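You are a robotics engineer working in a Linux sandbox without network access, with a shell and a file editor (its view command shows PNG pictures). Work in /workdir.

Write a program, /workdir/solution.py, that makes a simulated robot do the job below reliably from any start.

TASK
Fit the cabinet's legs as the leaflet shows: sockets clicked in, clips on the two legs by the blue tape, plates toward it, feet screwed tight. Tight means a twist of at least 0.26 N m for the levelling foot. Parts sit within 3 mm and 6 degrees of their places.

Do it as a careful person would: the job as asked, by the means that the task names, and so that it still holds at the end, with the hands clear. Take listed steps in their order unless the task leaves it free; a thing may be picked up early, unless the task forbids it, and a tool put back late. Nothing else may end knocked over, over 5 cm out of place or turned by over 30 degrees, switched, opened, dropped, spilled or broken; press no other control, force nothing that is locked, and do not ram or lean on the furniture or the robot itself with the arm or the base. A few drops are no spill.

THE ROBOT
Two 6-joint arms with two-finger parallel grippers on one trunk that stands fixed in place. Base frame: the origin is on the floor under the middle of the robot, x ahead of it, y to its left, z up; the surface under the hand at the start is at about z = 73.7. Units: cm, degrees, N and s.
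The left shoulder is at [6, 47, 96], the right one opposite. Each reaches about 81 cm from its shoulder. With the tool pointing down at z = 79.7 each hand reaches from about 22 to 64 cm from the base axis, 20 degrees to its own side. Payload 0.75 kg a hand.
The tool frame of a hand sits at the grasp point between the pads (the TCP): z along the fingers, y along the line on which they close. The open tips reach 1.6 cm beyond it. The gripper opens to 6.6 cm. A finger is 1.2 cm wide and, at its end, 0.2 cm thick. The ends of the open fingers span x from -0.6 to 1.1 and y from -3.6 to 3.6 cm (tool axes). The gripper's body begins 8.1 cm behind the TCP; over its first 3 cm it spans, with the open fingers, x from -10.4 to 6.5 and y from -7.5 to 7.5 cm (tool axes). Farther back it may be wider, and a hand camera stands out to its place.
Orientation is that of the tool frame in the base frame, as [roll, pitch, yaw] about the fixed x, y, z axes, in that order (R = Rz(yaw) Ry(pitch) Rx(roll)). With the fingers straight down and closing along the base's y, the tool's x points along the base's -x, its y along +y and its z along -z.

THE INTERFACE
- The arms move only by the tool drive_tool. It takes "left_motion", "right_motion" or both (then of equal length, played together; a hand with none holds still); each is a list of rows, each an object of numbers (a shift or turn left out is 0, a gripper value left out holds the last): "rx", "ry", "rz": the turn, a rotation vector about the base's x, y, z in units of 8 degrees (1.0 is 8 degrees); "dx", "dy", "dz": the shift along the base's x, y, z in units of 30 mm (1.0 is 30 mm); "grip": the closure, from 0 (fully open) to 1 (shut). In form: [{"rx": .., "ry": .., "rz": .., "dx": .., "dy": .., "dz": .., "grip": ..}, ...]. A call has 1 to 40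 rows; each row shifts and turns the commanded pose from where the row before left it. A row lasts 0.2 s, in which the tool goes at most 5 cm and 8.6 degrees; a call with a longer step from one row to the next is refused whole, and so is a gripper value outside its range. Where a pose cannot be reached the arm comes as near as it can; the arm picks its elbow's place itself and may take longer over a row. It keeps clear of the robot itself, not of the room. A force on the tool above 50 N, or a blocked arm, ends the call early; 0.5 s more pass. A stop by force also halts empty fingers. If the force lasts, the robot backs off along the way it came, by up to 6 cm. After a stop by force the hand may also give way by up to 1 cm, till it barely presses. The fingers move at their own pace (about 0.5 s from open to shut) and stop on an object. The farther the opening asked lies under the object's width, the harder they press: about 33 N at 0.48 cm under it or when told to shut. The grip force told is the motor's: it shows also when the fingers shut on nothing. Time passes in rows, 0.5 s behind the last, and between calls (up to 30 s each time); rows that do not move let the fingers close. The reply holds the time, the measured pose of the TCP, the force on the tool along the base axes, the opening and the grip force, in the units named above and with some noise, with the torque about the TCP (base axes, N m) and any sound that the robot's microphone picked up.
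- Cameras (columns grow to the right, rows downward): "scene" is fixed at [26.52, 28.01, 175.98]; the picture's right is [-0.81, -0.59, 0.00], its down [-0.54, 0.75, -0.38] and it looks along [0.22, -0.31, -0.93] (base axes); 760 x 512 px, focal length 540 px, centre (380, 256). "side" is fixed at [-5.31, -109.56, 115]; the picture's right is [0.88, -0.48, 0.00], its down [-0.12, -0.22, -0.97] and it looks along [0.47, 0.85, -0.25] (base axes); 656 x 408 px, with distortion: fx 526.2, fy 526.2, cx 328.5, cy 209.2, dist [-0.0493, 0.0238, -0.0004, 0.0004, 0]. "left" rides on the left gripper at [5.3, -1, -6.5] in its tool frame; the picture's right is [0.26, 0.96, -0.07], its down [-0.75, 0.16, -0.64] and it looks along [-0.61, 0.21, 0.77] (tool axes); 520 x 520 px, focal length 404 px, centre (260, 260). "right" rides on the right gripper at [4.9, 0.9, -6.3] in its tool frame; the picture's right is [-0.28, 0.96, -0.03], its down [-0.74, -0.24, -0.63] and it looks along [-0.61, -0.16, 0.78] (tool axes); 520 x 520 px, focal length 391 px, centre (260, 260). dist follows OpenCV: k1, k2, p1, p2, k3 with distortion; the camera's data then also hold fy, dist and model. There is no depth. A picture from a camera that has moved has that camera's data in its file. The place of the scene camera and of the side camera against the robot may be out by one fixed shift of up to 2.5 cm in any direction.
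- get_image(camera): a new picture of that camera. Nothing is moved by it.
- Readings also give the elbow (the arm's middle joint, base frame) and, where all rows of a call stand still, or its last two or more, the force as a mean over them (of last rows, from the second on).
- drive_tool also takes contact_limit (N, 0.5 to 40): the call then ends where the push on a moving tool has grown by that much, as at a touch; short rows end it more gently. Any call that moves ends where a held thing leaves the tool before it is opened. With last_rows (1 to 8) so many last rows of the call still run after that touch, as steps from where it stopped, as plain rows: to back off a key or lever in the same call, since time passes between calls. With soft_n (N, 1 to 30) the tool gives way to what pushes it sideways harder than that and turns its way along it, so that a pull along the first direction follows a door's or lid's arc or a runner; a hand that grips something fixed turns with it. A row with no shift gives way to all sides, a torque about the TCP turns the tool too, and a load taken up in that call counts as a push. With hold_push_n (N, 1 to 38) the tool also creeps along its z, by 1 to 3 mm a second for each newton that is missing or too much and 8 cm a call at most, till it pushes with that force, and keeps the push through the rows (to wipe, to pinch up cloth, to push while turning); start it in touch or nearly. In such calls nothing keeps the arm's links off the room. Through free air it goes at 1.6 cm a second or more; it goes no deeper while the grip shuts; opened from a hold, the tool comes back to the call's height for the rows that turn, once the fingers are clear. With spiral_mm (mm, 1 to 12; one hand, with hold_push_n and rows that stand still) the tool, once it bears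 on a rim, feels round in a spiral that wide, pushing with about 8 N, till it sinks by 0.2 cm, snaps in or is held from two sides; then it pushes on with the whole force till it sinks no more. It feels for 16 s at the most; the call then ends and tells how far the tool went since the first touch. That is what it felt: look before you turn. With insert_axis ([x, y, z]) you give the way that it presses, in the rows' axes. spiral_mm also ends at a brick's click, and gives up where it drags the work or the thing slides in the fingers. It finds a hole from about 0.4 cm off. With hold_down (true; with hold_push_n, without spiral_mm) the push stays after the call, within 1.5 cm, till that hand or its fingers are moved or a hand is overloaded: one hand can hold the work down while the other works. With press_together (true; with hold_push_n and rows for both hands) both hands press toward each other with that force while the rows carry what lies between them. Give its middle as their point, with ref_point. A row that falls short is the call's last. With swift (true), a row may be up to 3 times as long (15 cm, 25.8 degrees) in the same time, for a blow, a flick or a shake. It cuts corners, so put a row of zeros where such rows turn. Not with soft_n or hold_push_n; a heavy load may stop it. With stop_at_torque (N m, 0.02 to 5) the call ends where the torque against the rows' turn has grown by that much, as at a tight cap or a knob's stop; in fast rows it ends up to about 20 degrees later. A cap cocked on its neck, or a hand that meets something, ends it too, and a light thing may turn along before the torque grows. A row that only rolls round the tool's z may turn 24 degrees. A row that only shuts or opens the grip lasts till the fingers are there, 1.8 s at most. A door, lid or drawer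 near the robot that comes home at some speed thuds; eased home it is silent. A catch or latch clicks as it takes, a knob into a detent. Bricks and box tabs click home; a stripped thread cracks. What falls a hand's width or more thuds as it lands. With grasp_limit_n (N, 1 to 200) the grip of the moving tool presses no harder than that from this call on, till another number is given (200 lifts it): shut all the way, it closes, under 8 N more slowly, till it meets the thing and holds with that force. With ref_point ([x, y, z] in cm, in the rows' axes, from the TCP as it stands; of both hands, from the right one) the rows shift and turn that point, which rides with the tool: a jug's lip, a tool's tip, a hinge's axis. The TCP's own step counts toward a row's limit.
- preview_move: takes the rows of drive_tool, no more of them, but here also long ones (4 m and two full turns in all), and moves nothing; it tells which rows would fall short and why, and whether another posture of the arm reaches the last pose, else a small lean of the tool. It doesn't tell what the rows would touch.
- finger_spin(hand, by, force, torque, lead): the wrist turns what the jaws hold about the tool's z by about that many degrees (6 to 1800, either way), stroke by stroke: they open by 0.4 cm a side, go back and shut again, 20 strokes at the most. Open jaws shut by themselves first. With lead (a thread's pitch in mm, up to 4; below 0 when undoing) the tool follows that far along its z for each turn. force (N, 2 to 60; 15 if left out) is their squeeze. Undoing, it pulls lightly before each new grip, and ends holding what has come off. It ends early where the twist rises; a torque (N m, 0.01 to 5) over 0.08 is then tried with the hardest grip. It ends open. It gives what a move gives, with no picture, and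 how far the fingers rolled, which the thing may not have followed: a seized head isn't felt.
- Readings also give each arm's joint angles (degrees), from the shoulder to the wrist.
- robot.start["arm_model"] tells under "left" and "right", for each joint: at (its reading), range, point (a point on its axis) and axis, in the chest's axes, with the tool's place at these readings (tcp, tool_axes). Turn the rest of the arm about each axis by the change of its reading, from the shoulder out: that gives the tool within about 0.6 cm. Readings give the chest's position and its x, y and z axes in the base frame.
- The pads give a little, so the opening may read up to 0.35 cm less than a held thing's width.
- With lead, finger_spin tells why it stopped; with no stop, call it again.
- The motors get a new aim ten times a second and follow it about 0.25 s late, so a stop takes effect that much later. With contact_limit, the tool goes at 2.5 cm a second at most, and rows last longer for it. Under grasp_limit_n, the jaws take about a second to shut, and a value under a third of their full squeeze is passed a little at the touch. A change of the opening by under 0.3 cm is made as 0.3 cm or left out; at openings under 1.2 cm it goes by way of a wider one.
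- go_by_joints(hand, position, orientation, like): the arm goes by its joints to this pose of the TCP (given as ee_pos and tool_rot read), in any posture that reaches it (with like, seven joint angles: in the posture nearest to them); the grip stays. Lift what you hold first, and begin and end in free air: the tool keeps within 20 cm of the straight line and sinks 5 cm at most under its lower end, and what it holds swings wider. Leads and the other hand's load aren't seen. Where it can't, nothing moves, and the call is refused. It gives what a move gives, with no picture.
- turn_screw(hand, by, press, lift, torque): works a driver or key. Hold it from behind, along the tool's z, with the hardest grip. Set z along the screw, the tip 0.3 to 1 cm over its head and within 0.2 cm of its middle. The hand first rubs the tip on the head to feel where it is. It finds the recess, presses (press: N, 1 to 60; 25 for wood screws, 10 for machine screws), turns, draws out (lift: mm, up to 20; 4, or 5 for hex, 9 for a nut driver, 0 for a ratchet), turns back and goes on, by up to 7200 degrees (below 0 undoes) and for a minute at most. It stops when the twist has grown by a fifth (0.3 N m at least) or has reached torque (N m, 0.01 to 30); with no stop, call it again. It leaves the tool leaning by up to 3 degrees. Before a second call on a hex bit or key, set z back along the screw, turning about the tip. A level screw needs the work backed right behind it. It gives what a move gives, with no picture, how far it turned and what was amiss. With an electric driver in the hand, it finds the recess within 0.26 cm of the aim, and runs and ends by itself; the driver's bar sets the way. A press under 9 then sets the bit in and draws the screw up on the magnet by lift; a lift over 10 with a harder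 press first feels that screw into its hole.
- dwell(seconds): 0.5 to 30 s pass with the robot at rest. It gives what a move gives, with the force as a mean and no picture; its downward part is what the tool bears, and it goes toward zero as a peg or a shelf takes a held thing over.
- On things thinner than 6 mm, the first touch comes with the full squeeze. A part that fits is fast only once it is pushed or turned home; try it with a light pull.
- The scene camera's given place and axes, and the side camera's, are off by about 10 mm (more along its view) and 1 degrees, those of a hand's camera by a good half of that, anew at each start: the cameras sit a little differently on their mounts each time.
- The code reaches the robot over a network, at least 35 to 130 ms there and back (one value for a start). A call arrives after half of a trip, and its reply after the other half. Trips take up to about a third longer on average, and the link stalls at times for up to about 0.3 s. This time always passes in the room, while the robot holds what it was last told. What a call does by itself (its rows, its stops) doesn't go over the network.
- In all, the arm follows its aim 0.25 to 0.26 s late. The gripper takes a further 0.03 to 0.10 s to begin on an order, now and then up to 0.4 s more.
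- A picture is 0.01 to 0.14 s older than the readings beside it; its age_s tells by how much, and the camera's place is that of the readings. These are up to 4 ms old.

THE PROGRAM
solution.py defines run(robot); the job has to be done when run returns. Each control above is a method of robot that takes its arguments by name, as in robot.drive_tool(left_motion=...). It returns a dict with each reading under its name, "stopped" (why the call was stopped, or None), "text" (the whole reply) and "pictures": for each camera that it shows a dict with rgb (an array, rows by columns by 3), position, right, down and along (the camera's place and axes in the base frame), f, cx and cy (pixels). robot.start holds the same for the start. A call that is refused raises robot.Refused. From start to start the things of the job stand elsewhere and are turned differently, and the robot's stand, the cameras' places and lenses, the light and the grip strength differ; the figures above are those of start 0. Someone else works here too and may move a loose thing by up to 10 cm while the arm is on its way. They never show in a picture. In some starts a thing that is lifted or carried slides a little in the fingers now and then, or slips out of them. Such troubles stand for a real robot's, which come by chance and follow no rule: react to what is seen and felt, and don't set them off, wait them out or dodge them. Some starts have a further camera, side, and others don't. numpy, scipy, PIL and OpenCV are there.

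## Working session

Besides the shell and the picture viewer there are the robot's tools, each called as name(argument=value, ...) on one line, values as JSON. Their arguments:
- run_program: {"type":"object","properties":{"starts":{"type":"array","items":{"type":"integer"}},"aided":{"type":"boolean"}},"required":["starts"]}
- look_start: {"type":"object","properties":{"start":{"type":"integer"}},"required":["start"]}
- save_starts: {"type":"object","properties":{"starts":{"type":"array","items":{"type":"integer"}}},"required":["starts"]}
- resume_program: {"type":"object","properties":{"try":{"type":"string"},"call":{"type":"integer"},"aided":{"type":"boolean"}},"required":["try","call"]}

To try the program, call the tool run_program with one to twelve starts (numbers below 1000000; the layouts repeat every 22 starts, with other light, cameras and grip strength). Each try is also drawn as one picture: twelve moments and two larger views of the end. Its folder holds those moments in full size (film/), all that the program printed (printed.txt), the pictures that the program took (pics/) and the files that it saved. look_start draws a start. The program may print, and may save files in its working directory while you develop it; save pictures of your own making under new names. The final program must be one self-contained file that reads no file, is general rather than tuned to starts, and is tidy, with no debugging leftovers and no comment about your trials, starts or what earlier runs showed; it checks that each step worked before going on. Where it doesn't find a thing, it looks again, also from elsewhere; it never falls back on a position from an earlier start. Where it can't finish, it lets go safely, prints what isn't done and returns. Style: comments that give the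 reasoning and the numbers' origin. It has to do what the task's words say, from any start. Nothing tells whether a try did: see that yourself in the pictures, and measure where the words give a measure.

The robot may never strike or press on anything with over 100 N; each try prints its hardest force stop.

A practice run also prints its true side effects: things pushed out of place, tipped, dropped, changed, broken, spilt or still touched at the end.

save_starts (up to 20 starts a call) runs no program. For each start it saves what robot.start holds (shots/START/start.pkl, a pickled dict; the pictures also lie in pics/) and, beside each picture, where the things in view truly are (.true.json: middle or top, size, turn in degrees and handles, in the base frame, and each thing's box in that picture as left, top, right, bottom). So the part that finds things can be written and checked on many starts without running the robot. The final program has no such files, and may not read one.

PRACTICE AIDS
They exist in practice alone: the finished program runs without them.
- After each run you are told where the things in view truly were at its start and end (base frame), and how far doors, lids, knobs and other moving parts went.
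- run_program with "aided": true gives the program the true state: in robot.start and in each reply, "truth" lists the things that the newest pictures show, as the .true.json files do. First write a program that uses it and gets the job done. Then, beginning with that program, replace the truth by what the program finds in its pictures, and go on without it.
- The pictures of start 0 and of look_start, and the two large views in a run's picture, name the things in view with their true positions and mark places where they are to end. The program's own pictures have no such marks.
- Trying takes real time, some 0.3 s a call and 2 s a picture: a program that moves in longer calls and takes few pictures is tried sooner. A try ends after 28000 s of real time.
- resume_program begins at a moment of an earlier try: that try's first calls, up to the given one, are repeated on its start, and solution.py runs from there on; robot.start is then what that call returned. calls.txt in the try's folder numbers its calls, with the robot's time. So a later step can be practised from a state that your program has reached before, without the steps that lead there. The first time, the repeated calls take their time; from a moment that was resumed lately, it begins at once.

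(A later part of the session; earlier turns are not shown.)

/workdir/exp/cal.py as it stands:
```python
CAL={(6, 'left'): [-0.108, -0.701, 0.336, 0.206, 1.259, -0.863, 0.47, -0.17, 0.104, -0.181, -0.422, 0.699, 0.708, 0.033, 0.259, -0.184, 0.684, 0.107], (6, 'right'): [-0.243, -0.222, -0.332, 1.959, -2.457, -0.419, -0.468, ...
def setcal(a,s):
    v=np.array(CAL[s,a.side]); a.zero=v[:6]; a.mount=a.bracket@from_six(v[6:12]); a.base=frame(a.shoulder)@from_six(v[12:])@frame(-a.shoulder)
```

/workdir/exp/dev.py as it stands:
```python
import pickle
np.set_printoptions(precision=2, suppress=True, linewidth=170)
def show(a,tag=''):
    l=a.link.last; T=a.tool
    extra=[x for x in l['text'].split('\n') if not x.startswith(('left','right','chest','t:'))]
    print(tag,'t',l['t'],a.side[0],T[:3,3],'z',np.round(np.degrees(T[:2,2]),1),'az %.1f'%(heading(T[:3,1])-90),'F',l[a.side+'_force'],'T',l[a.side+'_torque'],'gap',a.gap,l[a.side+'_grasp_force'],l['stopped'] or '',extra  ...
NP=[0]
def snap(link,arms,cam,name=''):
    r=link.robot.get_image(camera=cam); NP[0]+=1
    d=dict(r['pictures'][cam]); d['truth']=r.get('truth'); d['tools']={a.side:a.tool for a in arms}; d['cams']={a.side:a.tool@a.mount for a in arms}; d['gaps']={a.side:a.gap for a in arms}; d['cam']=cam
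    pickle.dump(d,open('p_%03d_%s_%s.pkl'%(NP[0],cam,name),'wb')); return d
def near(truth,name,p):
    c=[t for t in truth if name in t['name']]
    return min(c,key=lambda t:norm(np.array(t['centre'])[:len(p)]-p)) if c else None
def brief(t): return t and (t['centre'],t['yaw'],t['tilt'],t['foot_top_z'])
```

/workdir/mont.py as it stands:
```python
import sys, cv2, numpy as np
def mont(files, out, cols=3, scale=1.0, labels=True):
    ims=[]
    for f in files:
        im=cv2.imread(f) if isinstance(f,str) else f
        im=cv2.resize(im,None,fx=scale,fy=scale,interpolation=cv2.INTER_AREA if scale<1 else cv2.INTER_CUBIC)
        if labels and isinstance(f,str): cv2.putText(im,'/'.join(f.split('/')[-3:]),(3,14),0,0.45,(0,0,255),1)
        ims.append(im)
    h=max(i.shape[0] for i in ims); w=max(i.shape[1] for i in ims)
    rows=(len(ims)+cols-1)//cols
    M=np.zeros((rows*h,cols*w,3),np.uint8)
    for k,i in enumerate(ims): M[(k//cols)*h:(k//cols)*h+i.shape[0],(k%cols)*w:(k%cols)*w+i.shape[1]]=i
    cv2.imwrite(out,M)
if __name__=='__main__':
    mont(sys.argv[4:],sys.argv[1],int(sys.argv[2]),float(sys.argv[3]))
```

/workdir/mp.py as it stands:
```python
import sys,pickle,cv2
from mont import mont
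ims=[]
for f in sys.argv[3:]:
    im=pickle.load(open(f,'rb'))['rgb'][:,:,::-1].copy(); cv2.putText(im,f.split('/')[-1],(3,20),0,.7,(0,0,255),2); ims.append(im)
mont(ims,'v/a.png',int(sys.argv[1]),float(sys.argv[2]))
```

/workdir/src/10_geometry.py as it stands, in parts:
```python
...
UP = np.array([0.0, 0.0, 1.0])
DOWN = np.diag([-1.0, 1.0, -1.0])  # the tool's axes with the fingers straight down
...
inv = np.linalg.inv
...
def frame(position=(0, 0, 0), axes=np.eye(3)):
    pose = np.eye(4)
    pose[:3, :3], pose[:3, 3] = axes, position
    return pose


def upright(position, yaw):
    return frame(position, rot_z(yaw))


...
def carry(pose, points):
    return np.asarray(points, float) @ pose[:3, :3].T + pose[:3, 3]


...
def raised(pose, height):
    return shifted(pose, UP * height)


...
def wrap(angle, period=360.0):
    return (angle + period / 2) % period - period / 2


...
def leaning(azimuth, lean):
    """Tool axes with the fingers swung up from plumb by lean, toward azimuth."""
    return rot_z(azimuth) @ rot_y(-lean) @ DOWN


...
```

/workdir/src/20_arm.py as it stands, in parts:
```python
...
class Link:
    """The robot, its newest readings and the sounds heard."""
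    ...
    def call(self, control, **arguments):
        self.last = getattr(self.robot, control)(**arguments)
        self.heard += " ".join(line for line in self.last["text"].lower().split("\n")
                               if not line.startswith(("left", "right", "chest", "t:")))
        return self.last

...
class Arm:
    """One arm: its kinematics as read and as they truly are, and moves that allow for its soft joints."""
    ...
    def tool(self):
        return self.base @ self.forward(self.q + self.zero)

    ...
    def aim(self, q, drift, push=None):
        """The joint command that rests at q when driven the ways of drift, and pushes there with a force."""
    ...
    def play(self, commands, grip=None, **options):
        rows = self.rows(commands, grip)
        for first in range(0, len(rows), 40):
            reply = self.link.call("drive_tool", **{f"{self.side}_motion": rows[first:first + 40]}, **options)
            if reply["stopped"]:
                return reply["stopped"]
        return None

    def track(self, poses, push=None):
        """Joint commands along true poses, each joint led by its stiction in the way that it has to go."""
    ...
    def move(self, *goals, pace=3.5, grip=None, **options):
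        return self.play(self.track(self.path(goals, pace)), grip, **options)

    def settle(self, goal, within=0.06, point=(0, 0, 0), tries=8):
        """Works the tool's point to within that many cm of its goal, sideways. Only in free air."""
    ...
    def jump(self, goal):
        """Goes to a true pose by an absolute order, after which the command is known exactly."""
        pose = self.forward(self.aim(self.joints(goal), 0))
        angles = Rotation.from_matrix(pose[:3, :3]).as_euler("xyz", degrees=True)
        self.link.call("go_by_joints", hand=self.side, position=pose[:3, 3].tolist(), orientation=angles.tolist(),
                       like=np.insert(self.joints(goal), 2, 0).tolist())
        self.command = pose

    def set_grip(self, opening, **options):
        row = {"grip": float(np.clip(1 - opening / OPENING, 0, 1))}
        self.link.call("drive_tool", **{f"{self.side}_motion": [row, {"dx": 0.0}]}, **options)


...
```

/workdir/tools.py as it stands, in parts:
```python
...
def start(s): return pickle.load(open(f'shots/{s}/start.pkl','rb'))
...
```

run_program(starts=[6], aided=true)

```text
start 6: the program ran to its end; ended at 123 s after 88 calls; force stops 0; side effects: none; picture: runs/009_start6/film.png
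truly, at the start (base frame, cm): cabinet floor panel middle [50.7, 6.6, 74.8], turned -89.0 degrees; cabinet leg middle [38.3, -23.8, 78.8], turned 87.0 degrees; kick board clip middle [38.3, 42.6, 74.8], turned -29.0 degrees; cabinet leg middle [46.3, -24.3, 78.8], turned 1.0 degrees; kick board clip middle [46.9, 37.9, 74.8], turned -101.0 degrees; cabinet leg middle [54.3, -24.8, 78.8], turned -98.0 degrees; cabinet leg middle [62.4, -25.3, 78.8], turned 172.0 degrees; leg socket middle [63.1, 47.8, 76.4], turned -112.0 degrees; levelling foot middle [37.8, -31.7, 75.9], turned 57.0 degrees; leg socket middle [59.8, 39.7, 76.4], turned -112.0 degrees; levelling foot middle [45.8, -32.2, 75.9], turned 96.0 degrees; leg socket middle [71.2, 44.4, 76.4], turned -112.0 degrees; levelling foot middle [53.9, -32.7, 75.9], turned 51.0 degrees; leg socket middle [67.8, 36.4, 76.4], turned -112.0 degrees; levelling foot middle [61.9, -33.2, 75.9], turned -23.0 degrees; leg block middle [50.1, -28.6, 75.0], turned -93.0 degrees
truly, at the end (base frame, cm): cabinet floor panel middle [50.7, 6.6, 74.8], turned -89.0 degrees; cabinet leg middle [38.3, -23.8, 78.8], turned 87.0 degrees; kick board clip middle [38.3, 42.6, 74.8], turned -29.0 degrees; cabinet leg middle [46.3, -24.3, 78.8], turned 1.0 degrees; kick board clip middle [46.9, 37.9, 74.8], turned -101.0 degrees; cabinet leg middle [54.3, -24.8, 78.8], turned -98.0 degrees; cabinet leg middle [62.4, -25.3, 78.8], turned 172.0 degrees; leg socket middle [63.1, 47.8, 76.4], turned -112.0 degrees; levelling foot middle [37.9, -31.7, 75.9], turned 57.0 degrees; leg socket middle [59.7, 39.6, 76.4], turned -112.0 degrees; levelling foot middle [45.8, -32.2, 75.9], turned 96.0 degrees; leg socket middle [71.1, 44.4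, 76.4], turned -112.0 degrees; levelling foot middle [53.9, -32.7, 75.9], turned 51.0 degrees; leg socket middle [67.8, 36.4, 76.4], turned -112.0 degrees; levelling foot middle [61.9, -33.2, 75.9], turned -23.0 degrees; leg block middle [50.1, -28.6, 75.0], turned -93.0 degrees
settle 0
down t 7.4 l [59.8  39.67 78.12] z [-0.2 -0. ] az -22.0 F [-0.4, -0.2, 3.0] T [0.06, 0.13, -0.09] gap 6.61 0.0  
settle 0
at t 7.4 l [59.8  39.67 78.12] z [-0.2 -0. ] az -22.0 F [-0.4, -0.2, 3.0] T [0.06, 0.13, -0.09] gap 6.61 0.0  
shut t 9.1 l [59.82 39.72 78.12] z [-0.2  0.1] az -22.0 F [-7.2, 0.9, 3.4] T [-0.02, 0.01, -0.01] gap 3.92 33.1  
([59.7, 39.6, 76.4], -112.0, 0, [74.5, 78.3])
lift t 11.1 l [59.87 39.66 80.83] z [ 0.4 -0.2] az -22.0 F [9.7, -2.0, -3.7] T [0.07, -0.01, 0.07] gap 3.92 33.3  
 t 12.5 l [59.84 39.72 86.14] z [ 0.2 -0.1] az -21.9 F [1.3, -0.8, -5.3] T [-0.08, -0.11, -0.02] gap 3.92 33.3  
([59.7, 39.6, 84.4], -112.0, 0, [82.5, 86.3])
back t 35.9 l [59.81 39.7  78.12] z [-0.1  0.1] az -22.0 F [-4.4, -0.1, 4.1] T [0.01, 0.13, 0.02] gap 3.92 33.3  
settle 4
down t 45.4 r [ 38.32 -23.72  81.83] z [0.4 0.4] az 0.5 F [2.1, 0.9, 3.5] T [-0.03, 0.09, 0.05] gap 6.61 0.1  
settle 6
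at t 49.8 r [ 38.27 -23.83  81.79] z [-0.1 -0.1] az -0.1 F [-3.6, -2.6, -2.7] T [0.11, -0.07, 0.0] gap 6.61 0.0  
shut t 51.2 r [ 38.35 -23.86  81.88] z [-0.1 -0.1] az -0.1 F [-3.3, -1.4, 0.1] T [0.06, -0.06, -0.08] gap 2.99 32.9  
([38.3, -24.0, 78.9], 87.0, 2, [74.4, 83.5])
lift t 53.2 r [ 38.25 -23.85  84.28] z [-0.1 -0.2] az 0.0 F [0.8, 0.0, -5.0] T [0.04, -0.05, 0.09] gap 2.99 32.7  
 t 54.8 r [ 38.36 -23.87  93.82] z [-0.2 -0.2] az -0.2 F [0.3, -0.1, -6.4] T [0.07, -0.09, 0.1] gap 2.99 32.9  
([38.2, -23.9, 90.9], 87.0, 2, [86.3, 95.5])
back t 75.0 r [ 38.31 -23.8   81.83] z [-0.2 -0. ] az 0.0 F [0.4, -0.1, 3.5] T [-0.04, 0.13, 0.04] gap 2.99 32.9  
settle 5
down t 86.7 r [ 37.79 -31.81  78.  ] z [ 0.1 -0. ] az 69.8 F [0.3, 1.2, 4.2] T [-0.09, 0.1, 0.03] gap 6.59 0.0  
settle 3
at t 88.9 r [ 37.79 -31.65  77.9 ] z [-0.1  0.1] az 69.9 F [-1.2, -0.2, -0.7] T [-0.07, 0.09, -0.03] gap 6.59 0.1  
shut t 90.6 r [ 37.89 -31.65  77.91] z [0.2 0.2] az 70.0 F [4.1, 2.8, 1.4] T [-0.2, 0.22, -0.03] gap 4.45 33.0  
([37.9, -31.7, 75.9], 57.0, 0, [74.3, 77.6])
lift t 92.7 r [ 37.66 -31.69  80.26] z [-0.1  0.2] az 70.0 F [-1.9, -0.7, -5.6] T [0.05, -0.06, 0.09] gap 4.45 33.5  
 t 94.2 r [ 37.83 -31.58  89.82] z [-0.1  0.2] az 70.0 F [-1.8, -0.1, -5.2] T [0.0, -0.12, -0.08] gap 4.45 33.3  
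([37.8, -31.6, 87.9], 57.0, 0, [86.2, 89.5])
back t 119.7 r [ 37.87 -31.6   77.93] z [0.  0.2] az 69.9 F [-1.3, -0.6, 3.7] T [-0.08, 0.02, 0.11] gap 4.45 33.3
```

```bash
cd /workdir; R=$(ls -d runs/*|tail -1); python3 mp.py 4 0.9 $(ls $R/p_*{shut,held,sock,leg,foot}.pkl | sort)
```

```text
(no output)
```

View /workdir/v/a.png

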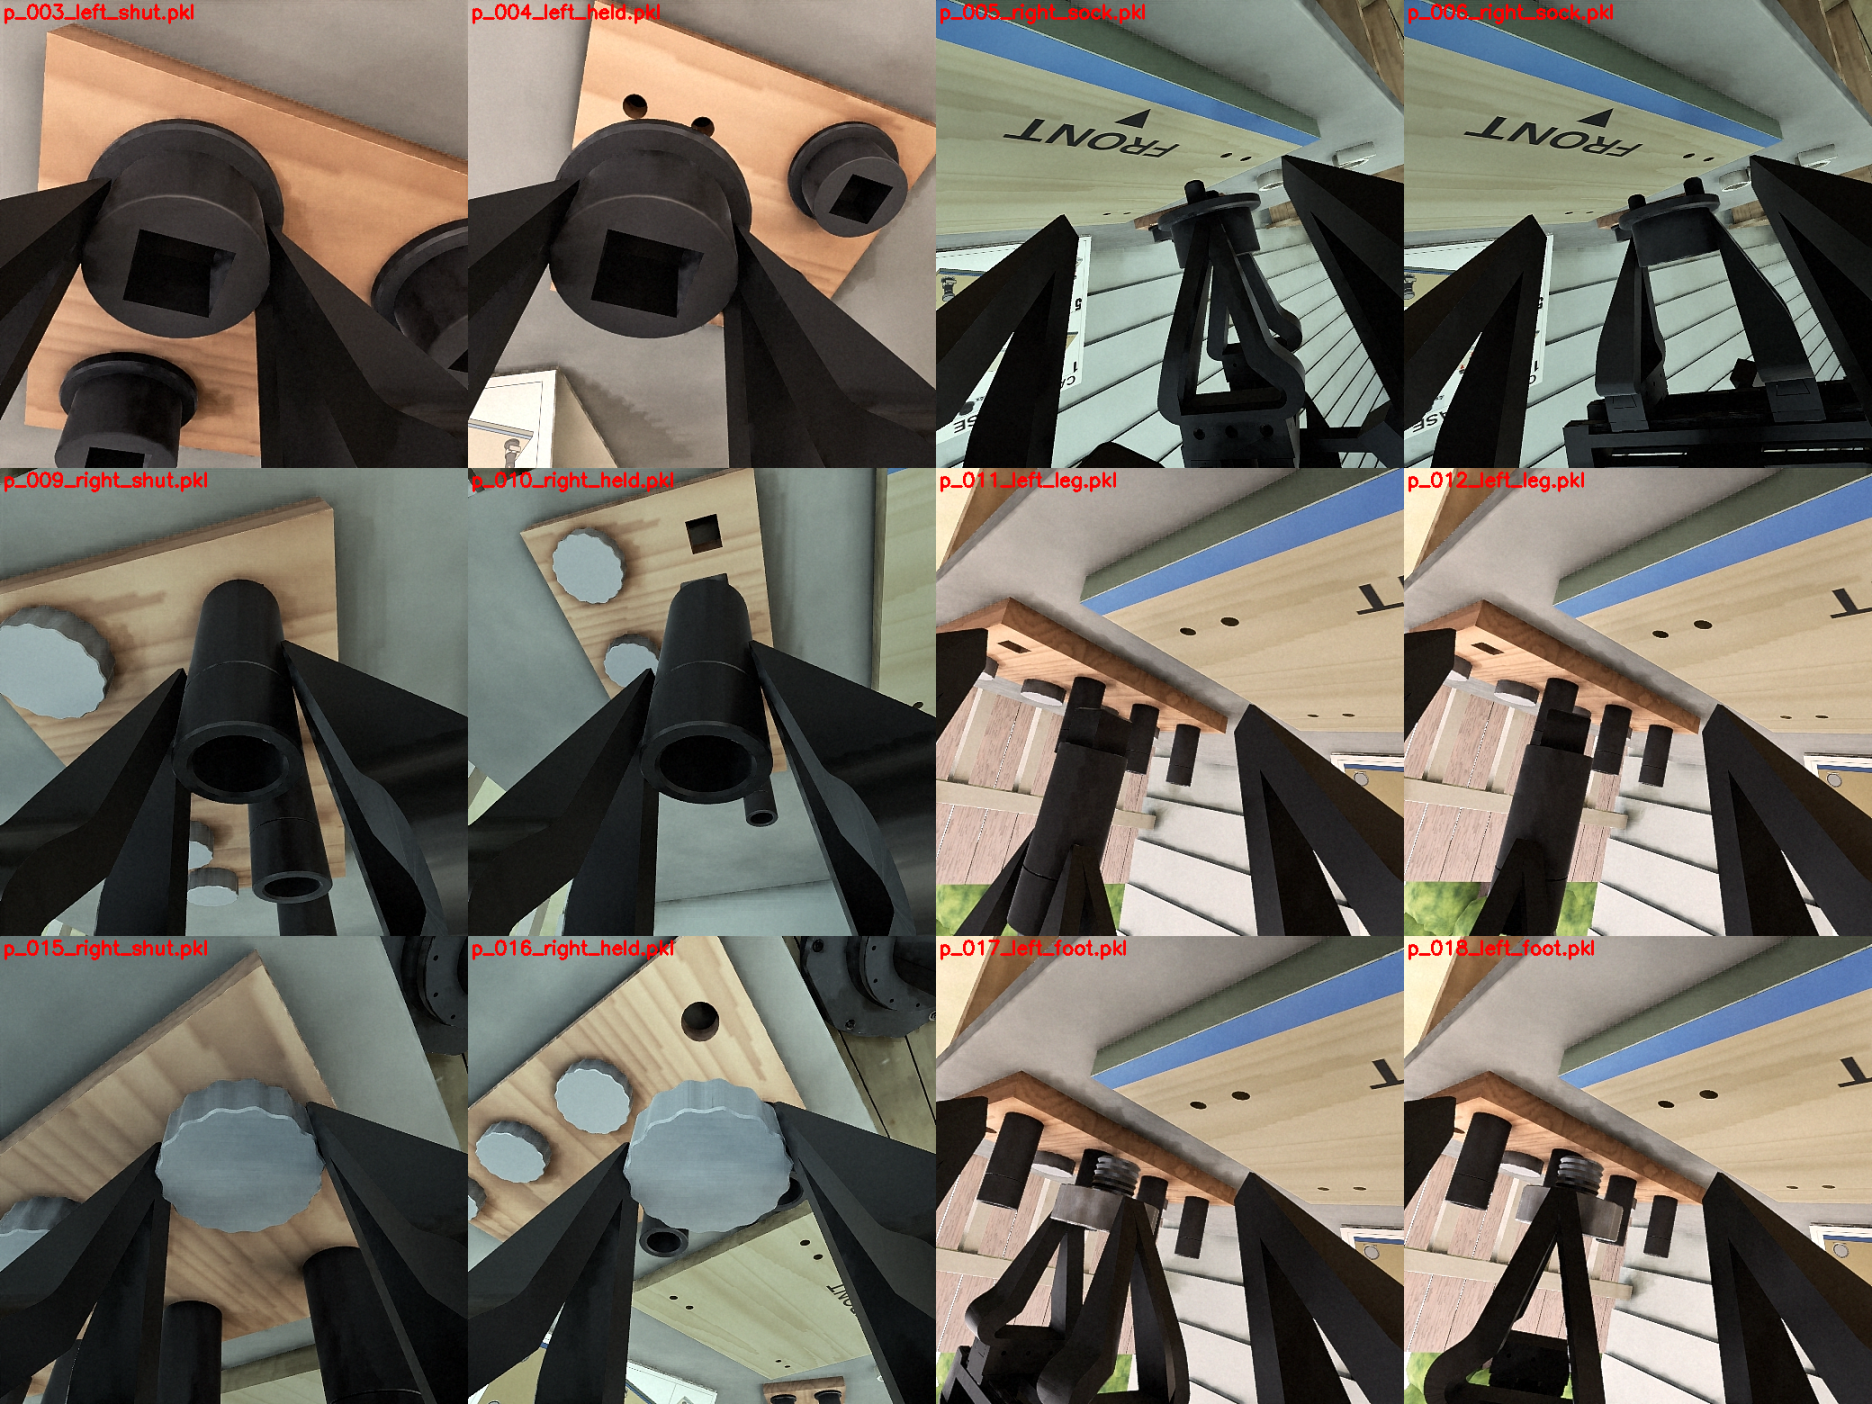

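```bash
cd /workdir; cat > exp/e2.py <<'E'
def run(robot):
    link=Link(robot); L,R=arms=Arm(link,'left'),Arm(link,'right'); tr=robot.start['truth']; sc=.971
    for a in arms: setcal(a,6)
    P=upright([50.7,6.6,75.67],-89); NL=carry(P,np.array([-13.5,-9,0])*sc)
    L.jump(frame([40,35,95],DOWN)); R.jump(frame([35,-35,97],DOWN))
    def tru(a,name,tag=''):
        t=near(snap(link,arms,a.side,tag)['truth'],name,a.tool[:3,3]); print('   truth',tag,brief(t)); return t
    def pick(a,t,az,depth,lift,ln=0):
        G=frame([*t['centre'][:2],t['foot_top_z'][1]-depth],leaning(az,ln))
        a.move(raised(G,10),raised(G,3+depth)); a.settle(raised(G,3+depth),.1); snap(link,arms,a.side,'pre')
        a.move(G,pace=1.5); a.settle(G)
        a.set_grip(0); show(a,'shut')
        a.move(raised(G,2.5),pace=.6); a.move(raised(G,lift)); t=tru(a,t['name'],'held')
        return inv(a.tool)@upright([*t['centre'][:2],t['foot_top_z'][0]],t['yaw'])
    def press(a,G,depth,forces=(3,6,10,15,20,25,30)):
        a.move(raised(G,7),raised(G,.4)); print('settle',a.settle(raised(G,.4),.05)); show(a,'hover'); snap(link,arms,a.side,'hover'); print('touch z',G[2,3])
        for d in np.arange(0,depth+.01,.4): a.move(raised(G,-d),pace=.3); show(a,'d%.1f'%d)
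        for f in forces:
            T=raised(G,a.tool[2,3]-G[2,3]-.1); a.play(a.track([T,T],-UP*f)); show(a,'f%d'%f)
    def letgo(a,name,w=6.6):
        T=a.tool; a.drift*=0; a.play([a.aim(a.q,0)]*2); show(a,'relax'); tru(a,name,'in'); a.set_grip(w); a.move(raised(T,5),pace=1.5); t=tru(a,name,'after'); a.move(raised(T,10),grip=6.6); return t
    H=pick(L,near(tr,'socket',[59.8,39.7]),-22,0.2,8)
    press(L,upright(NL,-89)@inv(H),1.2); s=letgo(L,'socket')
    X=np.array([43,3,75.67])
    def hand(name,t,az,depth,ln,w):
        H=pick(R,t,az,depth,13,ln); G=upright(X,t['yaw']+50-az)@inv(H); R.move(raised(G,11)); press(R,G,0,(2,)); t=letgo(R,name,w); R.move(frame([35,-35,97],DOWN)); return t
    t=hand('cabinet leg',near(tr,'cabinet leg',[62,-25]),15,3.,25,4)
    H=pick(L,t,wrap(t['yaw']+40,90)-40,1.5,6); yaw=t['yaw']+wrap(-89-t['yaw'],90)
    press(L,upright([*s['centre'][:2],s['foot_top_z'][1]],yaw)@inv(H),1.6); leg=letgo(L,'cabinet leg'); L.move(frame([44,35,92],DOWN))
    t=near(tr,'clip',[46.9,37.9]); H=pick(L,t,t['yaw']+90,-.2,14); L.move(frame([*NL[:2],91],DOWN))
    press(L,upright([*leg['centre'][:2],leg['foot_top_z'][1]],-89)@inv(H),4.8,(3,6,10,15,20)); letgo(L,'clip'); L.move(frame([40,35,95],DOWN))
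    t=hand('foot',near(tr,'foot',[62,-33]),15,.2,25,5.6)
    H=pick(L,t,-40,0.,12); L.move(frame([*NL[:2],92],leaning(-40,0)))
    G=upright([*leg['centre'][:2],leg['foot_top_z'][1]],t['yaw'])@inv(H)
    press(L,G,.8,(3,6)); tru(L,'foot','set')
    for i in range(4):
        r=link.call('finger_spin',hand='left',by=360,lead=4,torque=.35); show(L,'spin'); tru(L,'foot','spin'); print([k for k in r if 'left' not in k and 'right' not in k])
    link.call('drive_tool',left_motion=[dict(dz=.5,grip=0)]*5)
    snap(link,arms,'left','end');snap(link,arms,'scene');snap(link,arms,'side')
E
cat src/10_geometry.py src/20_arm.py exp/dev.py exp/cal.py exp/e2.py > solution.py; echo 'print("\n"*0)' >/dev/null
```

```text
(no output)
```

run_program(starts=[6], aided=true)

```text
start 6: the program crashed; ended at 183 s after 146 calls; force stops 0; side effects: lg foot3 is still touched; picture: runs/010_start6/film.png
truly, at the start (base frame, cm): cabinet floor panel middle [50.7, 6.6, 74.8], turned -89.0 degrees; cabinet leg middle [38.3, -23.8, 78.8], turned 87.0 degrees; kick board clip middle [38.3, 42.6, 74.8], turned -29.0 degrees; cabinet leg middle [46.3, -24.3, 78.8], turned 1.0 degrees; kick board clip middle [46.9, 37.9, 74.8], turned -101.0 degrees; cabinet leg middle [54.3, -24.8, 78.8], turned -98.0 degrees; cabinet leg middle [62.4, -25.3, 78.8], turned 172.0 degrees; leg socket middle [63.1, 47.8, 76.4], turned -112.0 degrees; levelling foot middle [37.8, -31.7, 75.9], turned 57.0 degrees; leg socket middle [59.8, 39.7, 76.4], turned -112.0 degrees; levelling foot middle [45.8, -32.2, 75.9], turned 96.0 degrees; leg socket middle [71.2, 44.4, 76.4], turned -112.0 degrees; levelling foot middle [53.9, -32.7, 75.9], turned 51.0 degrees; leg socket middle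 [67.8, 36.4, 76.4], turned -112.0 degrees; levelling foot middle [61.9, -33.2, 75.9], turned -23.0 degrees; leg block middle [50.1, -28.6, 75.0], turned -93.0 degrees
truly, at the end (base frame, cm): 
] T [0.3, 0.19, -0.02] gap 3.87 32.8  
d2.4 t 135.5 l [42.62 19.36 87.37] z [ 2.2 -1.7] az 1.2 F [-2.7, 3.1, 26.8] T [0.72, 0.35, 0.01] gap 3.87 33.0  
d2.8 t 138.4 l [42.85 19.24 87.2 ] z [ 2.8 -2. ] az 1.1 F [-0.9, 1.8, 28.4] T [0.43, 0.33, -0.04] gap 3.85 32.4  
d3.2 t 141.6 l [43.   19.21 87.22] z [ 3.2 -2.3] az 0.8 F [-5.5, 6.6, 30.8] T [0.34, 0.0, 0.02] gap 3.85 32.2  
d3.6 t 145.1 l [43.18 19.22 87.11] z [ 3.7 -2.5] az 0.9 F [0.3, -0.1, 25.8] T [0.56, 0.26, -0.01] gap 3.89 34.3  
d4.0 t 148.9 l [42.88 19.41 85.34] z [ 2.1 -1.5] az 1.2 F [-2.6, 4.3, 19.6] T [0.03, -0.06, -0.11] gap 3.85 32.0  
d4.4 t 151.6 l [43.17 19.4  85.15] z [ 2.7 -1.9] az 1.3 F [3.8, -0.3, 21.3] T [0.08, 0.19, 0.12] gap 3.85 32.4  
d4.8 t 154.6 l [43.28 19.38 85.04] z [ 2.9 -2.1] az 1.3 F [-1.3, 5.0, 21.8] T [-0.09, -0.04, -0.06] gap 3.85 32.0  
f3 t 155.5 l [42.25 19.78 85.38] z [ 0.3 -0.5] az 1.3 F [0.4, 2.0, 5.5] T [-0.06, -0.12, -0.07] gap 3.85 32.4  
f6 t 156.5 l [42.1  19.85 85.4 ] z [-0.2 -0.3] az 1.4 F [2.1, 0.0, 4.6] T [-0.07, -0.07, 0.05] gap 3.85 32.3  
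f10 t 157.5 l [42.06 19.86 85.39] z [-0.2 -0.2] az 1.3 F [3.8, -1.4, 8.7] T [-0.04, 0.13, -0.03] gap 3.85 31.8  
f15 t 158.5 l [42.12 19.83 85.36] z [ 0.1 -0.2] az 1.2 F [6.5, -4.1, 11.8] T [-0.14, 0.13, -0.01] gap 3.85 32.1  
f20 t 159.4 l [42.13 19.81 85.35] z [ 0.1 -0.3] az 1.3 F [2.3, -0.1, 17.0] T [-0.18, -0.11, 0.01] gap 3.85 31.9  
relax t 160.4 l [42.2  19.75 85.4 ] z [ 0.2 -0.4] az 1.2 F [-2.5, 1.5, 0.0] T [0.01, 0.05, 0.04] gap 3.85 32.3  
   truth in ([43.1, 19.6, 85.1], -94.0, 70, [82.5, 87.8])
   truth after None
shut t 179.1 r [ 62.12 -32.65  77.96] z [24.1  6.7] az 15.5 F [-6.2, -0.9, 21.1] T [0.53, 0.22, 0.01] gap 4.46 32.7  
   truth held None
Traceback (most recent call last):
  File "solution.py", line 381, in run
    t=hand('foot',near(tr,'foot',[62,-33]),15,.2,25,5.6)
  File "solution.py", line 375, in hand
    H=pick(R,t,az,depth,13,ln); G=upright(X,t['yaw']+50-az)@inv(H); R.move(raised(G,11)); press(R,G,0,(2,)); t=letgo(R,name,w); R.move(frame([35,-35,97],DOWN)); return t
  File "solution.py", line 363, in pick
    return inv(a.tool)@upright([*t['centre'][:2],t['foot_top_z'][0]],t['yaw'])
                                 ~^^^^^^^^^^
TypeError: 'NoneType' object is not subscriptable
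```

```bash
cd /workdir; R=$(ls -d runs/*|tail -1); sed -E 's/ T \[[^]]*\]//; s/ t [0-9.]+ / /' $R/printed.txt | head -92; python3 mp.py 5 0.7 $(ls $R/p_*{hover,after,end}.pkl | sort) $R/p_*side*
```

```text
shut l [59.83 39.63 78.18] z [ 0.1 -0. ] az -22.1 F [-10.1, 2.5, 2.3] gap 3.92 33.1  
   truth held ([59.7, 39.5, 84.3], -112.0, 0, [82.4, 86.2])
settle 1
hover l [41.74 19.73 79.79] z [-0.3  0.3] az 0.8 F [-6.1, 4.3, 2.1] gap 3.92 32.7  
touch z 79.41016014940527
d0.0 l [41.72 19.64 79.51] z [-0.  -0.2] az 1.2 F [-0.7, -0.1, 1.4] gap 3.92 33.1  
d0.4 l [41.79 19.6  79.22] z [ 0.1 -0.3] az 0.8 F [-4.7, 2.5, 3.7] gap 3.92 32.7  
d0.8 l [41.79 19.55 78.89] z [ 0.3 -0.3] az 1.0 F [-2.8, 0.3, 3.6] gap 3.92 33.2  
d1.2 l [41.8  19.57 78.59] z [ 0.2 -0.4] az 1.0 F [-1.6, 0.4, 5.1] gap 3.92 32.7  
f3 l [41.79 19.57 78.58] z [ 0.1 -0.3] az 1.0 F [-3.3, 1.3, 3.0] gap 3.92 32.9  
f6 l [41.8  19.57 78.55] z [ 0.1 -0.3] az 1.0 F [-1.1, -0.5, 7.4] gap 3.92 32.9  
f10 l [41.8  19.62 78.38] z [ 0.2 -0.2] az 0.9 F [1.0, -1.3, 8.3] gap 3.92 32.6  ['heard: snap']
f15 l [41.83 19.63 78.33] z [ 0.3 -0.3] az 1.0 F [-0.3, -1.0, 14.0] gap 3.92 33.2  
f20 l [41.84 19.61 78.3 ] z [ 0.2 -0.2] az 0.9 F [-1.0, 1.1, 19.9] gap 3.92 33.0  
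f25 l [41.84 19.61 78.29] z [ 0.2 -0.2] az 0.9 F [4.1, -3.9, 24.5] gap 3.92 33.5  
f30 l [41.84 19.61 78.28] z [ 0.2 -0.2] az 0.9 F [3.0, -1.6, 27.6] gap 3.92 33.4  
relax l [41.83 19.61 78.33] z [ 0.3 -0.2] az 0.9 F [-4.0, 3.4, 1.5] gap 3.92 32.7  
   truth in ([41.7, 19.6, 76.4], -89.0, 0, [74.5, 78.3])
   truth after ([41.7, 19.6, 76.4], -89.0, 0, [74.5, 78.3])
shut r [ 62.44 -25.19  80.3 ] z [23.5  6.4] az 15.1 F [4.7, 1.4, 0.3] gap 2.95 33.0  
   truth held ([62.2, -25.3, 91.6], 177.0, 1, [87.1, 96.2])
settle 0
hover r [42.95  3.13 82.06] z [16.7 17.3] az 45.7 F [2.1, 1.7, 3.4] gap 2.95 32.8  
touch z 81.64621729234527
d0.0 r [43.01  3.22 81.96] z [16.9 17.5] az 45.6 F [-3.7, -5.0, 2.1] gap 2.95 33.2  
f2 r [43.    3.1  81.98] z [16.8 17.1] az 45.3 F [-1.9, -3.1, 2.5] gap 2.95 32.4  
relax r [43.04  3.06 81.96] z [16.9 16.9] az 45.4 F [4.6, 4.9, -0.6] gap 2.95 32.5  
   truth in ([43.0, 2.9, 80.2], -154.0, 2, [75.6, 84.8])
   truth after ([42.9, 2.8, 80.2], -154.0, 0, [75.6, 84.7])
shut l [42.81  2.98 83.14] z [-0.3  0.2] az -63.8 F [-7.1, 8.1, -0.3] gap 2.95 32.5  
   truth held ([42.8, 2.7, 86.5], -153.0, 1, [82.0, 91.1])
settle 5
hover l [41.88 19.65 86.1 ] z [ 0.1 -0.1] az -89.9 F [3.9, -2.3, -0.7] gap 2.95 33.2  
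touch z 85.68699380740793
d0.0 l [41.81 19.55 85.69] z [-0.2 -0.4] az -89.9 F [-0.8, -0.1, 0.6] gap 2.95 32.8  
d0.4 l [41.85 19.61 85.27] z [-0.2 -0.1] az -90.0 F [-0.4, 1.4, 1.8] gap 2.95 33.2  
d0.8 l [41.77 19.64 84.9 ] z [-0.1 -0.2] az -89.9 F [-3.4, 2.3, 1.8] gap 2.95 32.6  
d1.2 l [41.83 19.61 84.53] z [-0.2 -0.2] az -89.9 F [-3.0, 4.0, 1.4] gap 2.95 33.2  
d1.6 l [41.82 19.63 83.99] z [-0.1 -0.3] az -89.9 F [0.7, -1.9, 2.2] gap 2.95 33.0  
f3 l [41.8  19.63 83.81] z [-0.3 -0.2] az -89.9 F [-5.0, 2.4, 2.9] gap 2.95 32.1  
f6 l [41.8  19.64 83.8 ] z [-0.3 -0.2] az -89.9 F [-1.4, 0.7, 10.1] gap 2.95 33.0  
f10 l [41.81 19.64 83.78] z [-0.2 -0.3] az -89.9 F [-0.7, 0.7, 12.8] gap 2.95 32.6  
f15 l [41.83 19.63 83.76] z [-0.2 -0.3] az -89.9 F [1.1, -0.7, 17.6] gap 2.95 32.5  
f20 l [41.85 19.66 83.73] z [-0.2 -0.3] az -89.8 F [-0.7, 1.7, 21.4] gap 2.95 32.6  
f25 l [41.86 19.66 83.72] z [-0.1 -0.3] az -89.8 F [1.5, -0.4, 25.8] gap 2.95 33.0  
f30 l [41.87 19.66 83.71] z [-0.1 -0.3] az -89.8 F [1.0, -0.5, 30.9] gap 2.95 32.9  
relax l [41.85 19.66 83.76] z [-0.1 -0.3] az -89.9 F [-1.5, 1.3, 1.8] gap 2.95 33.1  
   truth in ([41.7, 19.6, 81.0], -179.0, 0, [76.5, 85.5])
   truth after ([41.7, 19.6, 81.0], -179.0, 0, [76.5, 85.5])
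shut l [46.8  37.89 75.7 ] z [ 0.1 -0. ] az -11.1 F [6.7, -1.0, 0.6] gap 3.87 32.8  
   truth held ([46.7, 37.8, 88.9], -101.0, 1, [88.0, 89.8])
settle 4
hover l [41.74 19.8  87.79] z [-0.6  0.2] az 1.0 F [-6.9, 5.1, -0.1] gap 3.87 32.8  
touch z 87.33566979440099
d0.0 l [41.78 19.7  87.45] z [-0.3 -0.1] az 1.1 F [-3.8, 2.6, 2.1] gap 3.87 33.2  
d0.4 l [41.87 19.64 87.45] z [-0.1 -0.4] az 1.0 F [-4.6, 2.3, 6.5] gap 3.87 33.2  
d0.8 l [41.95 19.59 87.46] z [ 0.2 -0.6] az 1.0 F [-1.6, 2.7, 12.9] gap 3.87 32.9  
d1.2 l [42.13 19.55 87.44] z [ 0.8 -0.9] az 0.9 F [-4.2, 3.9, 14.9] gap 3.87 32.5  
d1.6 l [42.22 19.49 87.4 ] z [ 1.2 -1.1] az 1.1 F [-5.0, 4.0, 18.4] gap 3.87 33.2  
d2.0 l [42.37 19.44 87.39] z [ 1.6 -1.3] az 0.8 F [-8.1, 5.9, 22.8] gap 3.87 32.8  
d2.4 l [42.62 19.36 87.37] z [ 2.2 -1.7] az 1.2 F [-2.7, 3.1, 26.8] gap 3.87 33.0  
d2.8 l [42.85 19.24 87.2 ] z [ 2.8 -2. ] az 1.1 F [-0.9, 1.8, 28.4] gap 3.85 32.4  
d3.2 l [43.   19.21 87.22] z [ 3.2 -2.3] az 0.8 F [-5.5, 6.6, 30.8] gap 3.85 32.2  
d3.6 l [43.18 19.22 87.11] z [ 3.7 -2.5] az 0.9 F [0.3, -0.1, 25.8] gap 3.89 34.3  
d4.0 l [42.88 19.41 85.34] z [ 2.1 -1.5] az 1.2 F [-2.6, 4.3, 19.6] gap 3.85 32.0  
d4.4 l [43.17 19.4  85.15] z [ 2.7 -1.9] az 1.3 F [3.8, -0.3, 21.3] gap 3.85 32.4  
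d4.8 l [43.28 19.38 85.04] z [ 2.9 -2.1] az 1.3 F [-1.3, 5.0, 21.8] gap 3.85 32.0  
f3 l [42.25 19.78 85.38] z [ 0.3 -0.5] az 1.3 F [0.4, 2.0, 5.5] gap 3.85 32.4  
f6 l [42.1  19.85 85.4 ] z [-0.2 -0.3] az 1.4 F [2.1, 0.0, 4.6] gap 3.85 32.3  
f10 l [42.06 19.86 85.39] z [-0.2 -0.2] az 1.3 F [3.8, -1.4, 8.7] gap 3.85 31.8  
f15 l [42.12 19.83 85.36] z [ 0.1 -0.2] az 1.2 F [6.5, -4.1, 11.8] gap 3.85 32.1  
f20 l [42.13 19.81 85.35] z [ 0.1 -0.3] az 1.3 F [2.3, -0.1, 17.0] gap 3.85 31.9  
relax l [42.2  19.75 85.4 ] z [ 0.2 -0.4] az 1.2 F [-2.5, 1.5, 0.0] gap 3.85 32.3  
   truth in ([43.1, 19.6, 85.1], -94.0, 70, [82.5, 87.8])
   truth after None
shut r [ 62.12 -32.65  77.96] z [24.1  6.7] az 15.5 F [-6.2, -0.9, 21.1] gap 4.46 32.7  
   truth held None
Traceback (most recent call last):
  File "solution.py", line 381, in run
    t=hand('foot',near(tr,'foot',[62,-33]),15,.2,25,5.6)
  File "solution.py", line 375, in hand
    H=pick(R,t,az,depth,13,ln); G=upright(X,t['yaw']+50-az)@inv(H); R.move(raised(G,11)); press(R,G,0,(2,)); t=letgo(R,name,w); R.move(frame([35,-35,97],DOWN)); return t
  File "solution.py", line 363, in pick
    return inv(a.tool)@upright([*t['centre'][:2],t['foot_top_z'][0]],t['yaw'])
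                                 ~^^^^^^^^^^
TypeError: 'NoneType' object is not subscriptablels: cannot access 'runs/010_start6/p_*end.pkl': No such file or directory
Traceback (most recent call last):
  File "/workdir/mp.py", line 5, in <module>
    im=pickle.load(open(f,'rb'))['rgb'][:,:,::-1].copy(); cv2.putText(im,f.split('/')[-1],(3,20),0,.7,(0,0,255),2); ims.append(im)
                   ~~~~^^^^^^^^
FileNotFoundError: [Errno 2] No such file or directory: 'runs/010_start6/p_*side*'
```

View /workdir/v/a.png

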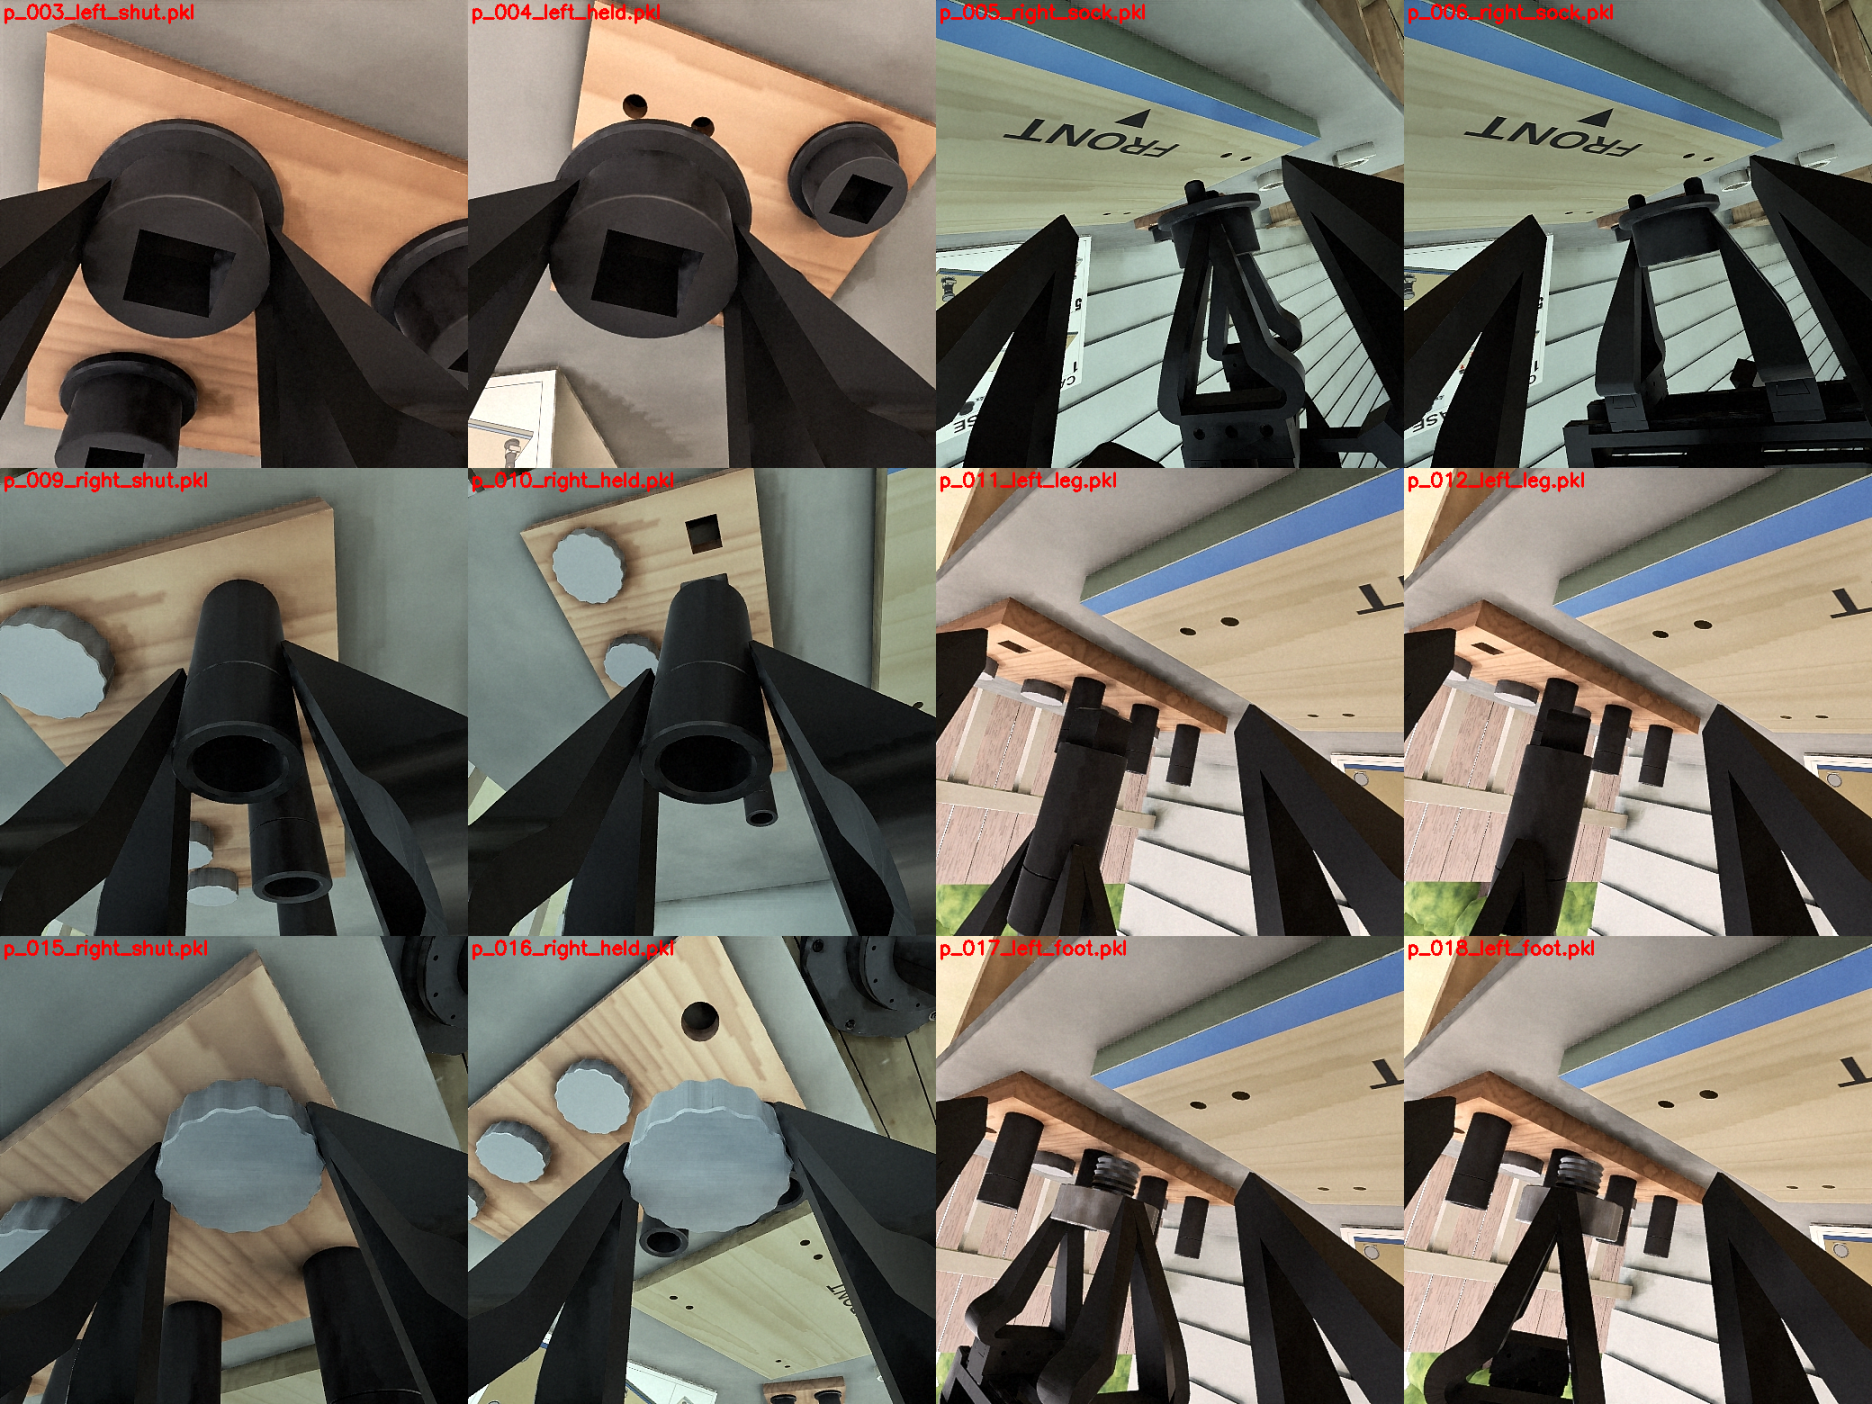

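```bash
cd /workdir; R=$(ls -d runs/*|tail -1); python3 mp.py 4 0.7 $(ls $R/p_*hover.pkl | sort) $(ls $R/p_* | tail -4); tail -4 $R/calls.txt | cut -c1-200
```

```text
143 179.1 s drive_tool
144 180.8 s drive_tool
145 182.6 s drive_tool
146 182.6 s get_image
```

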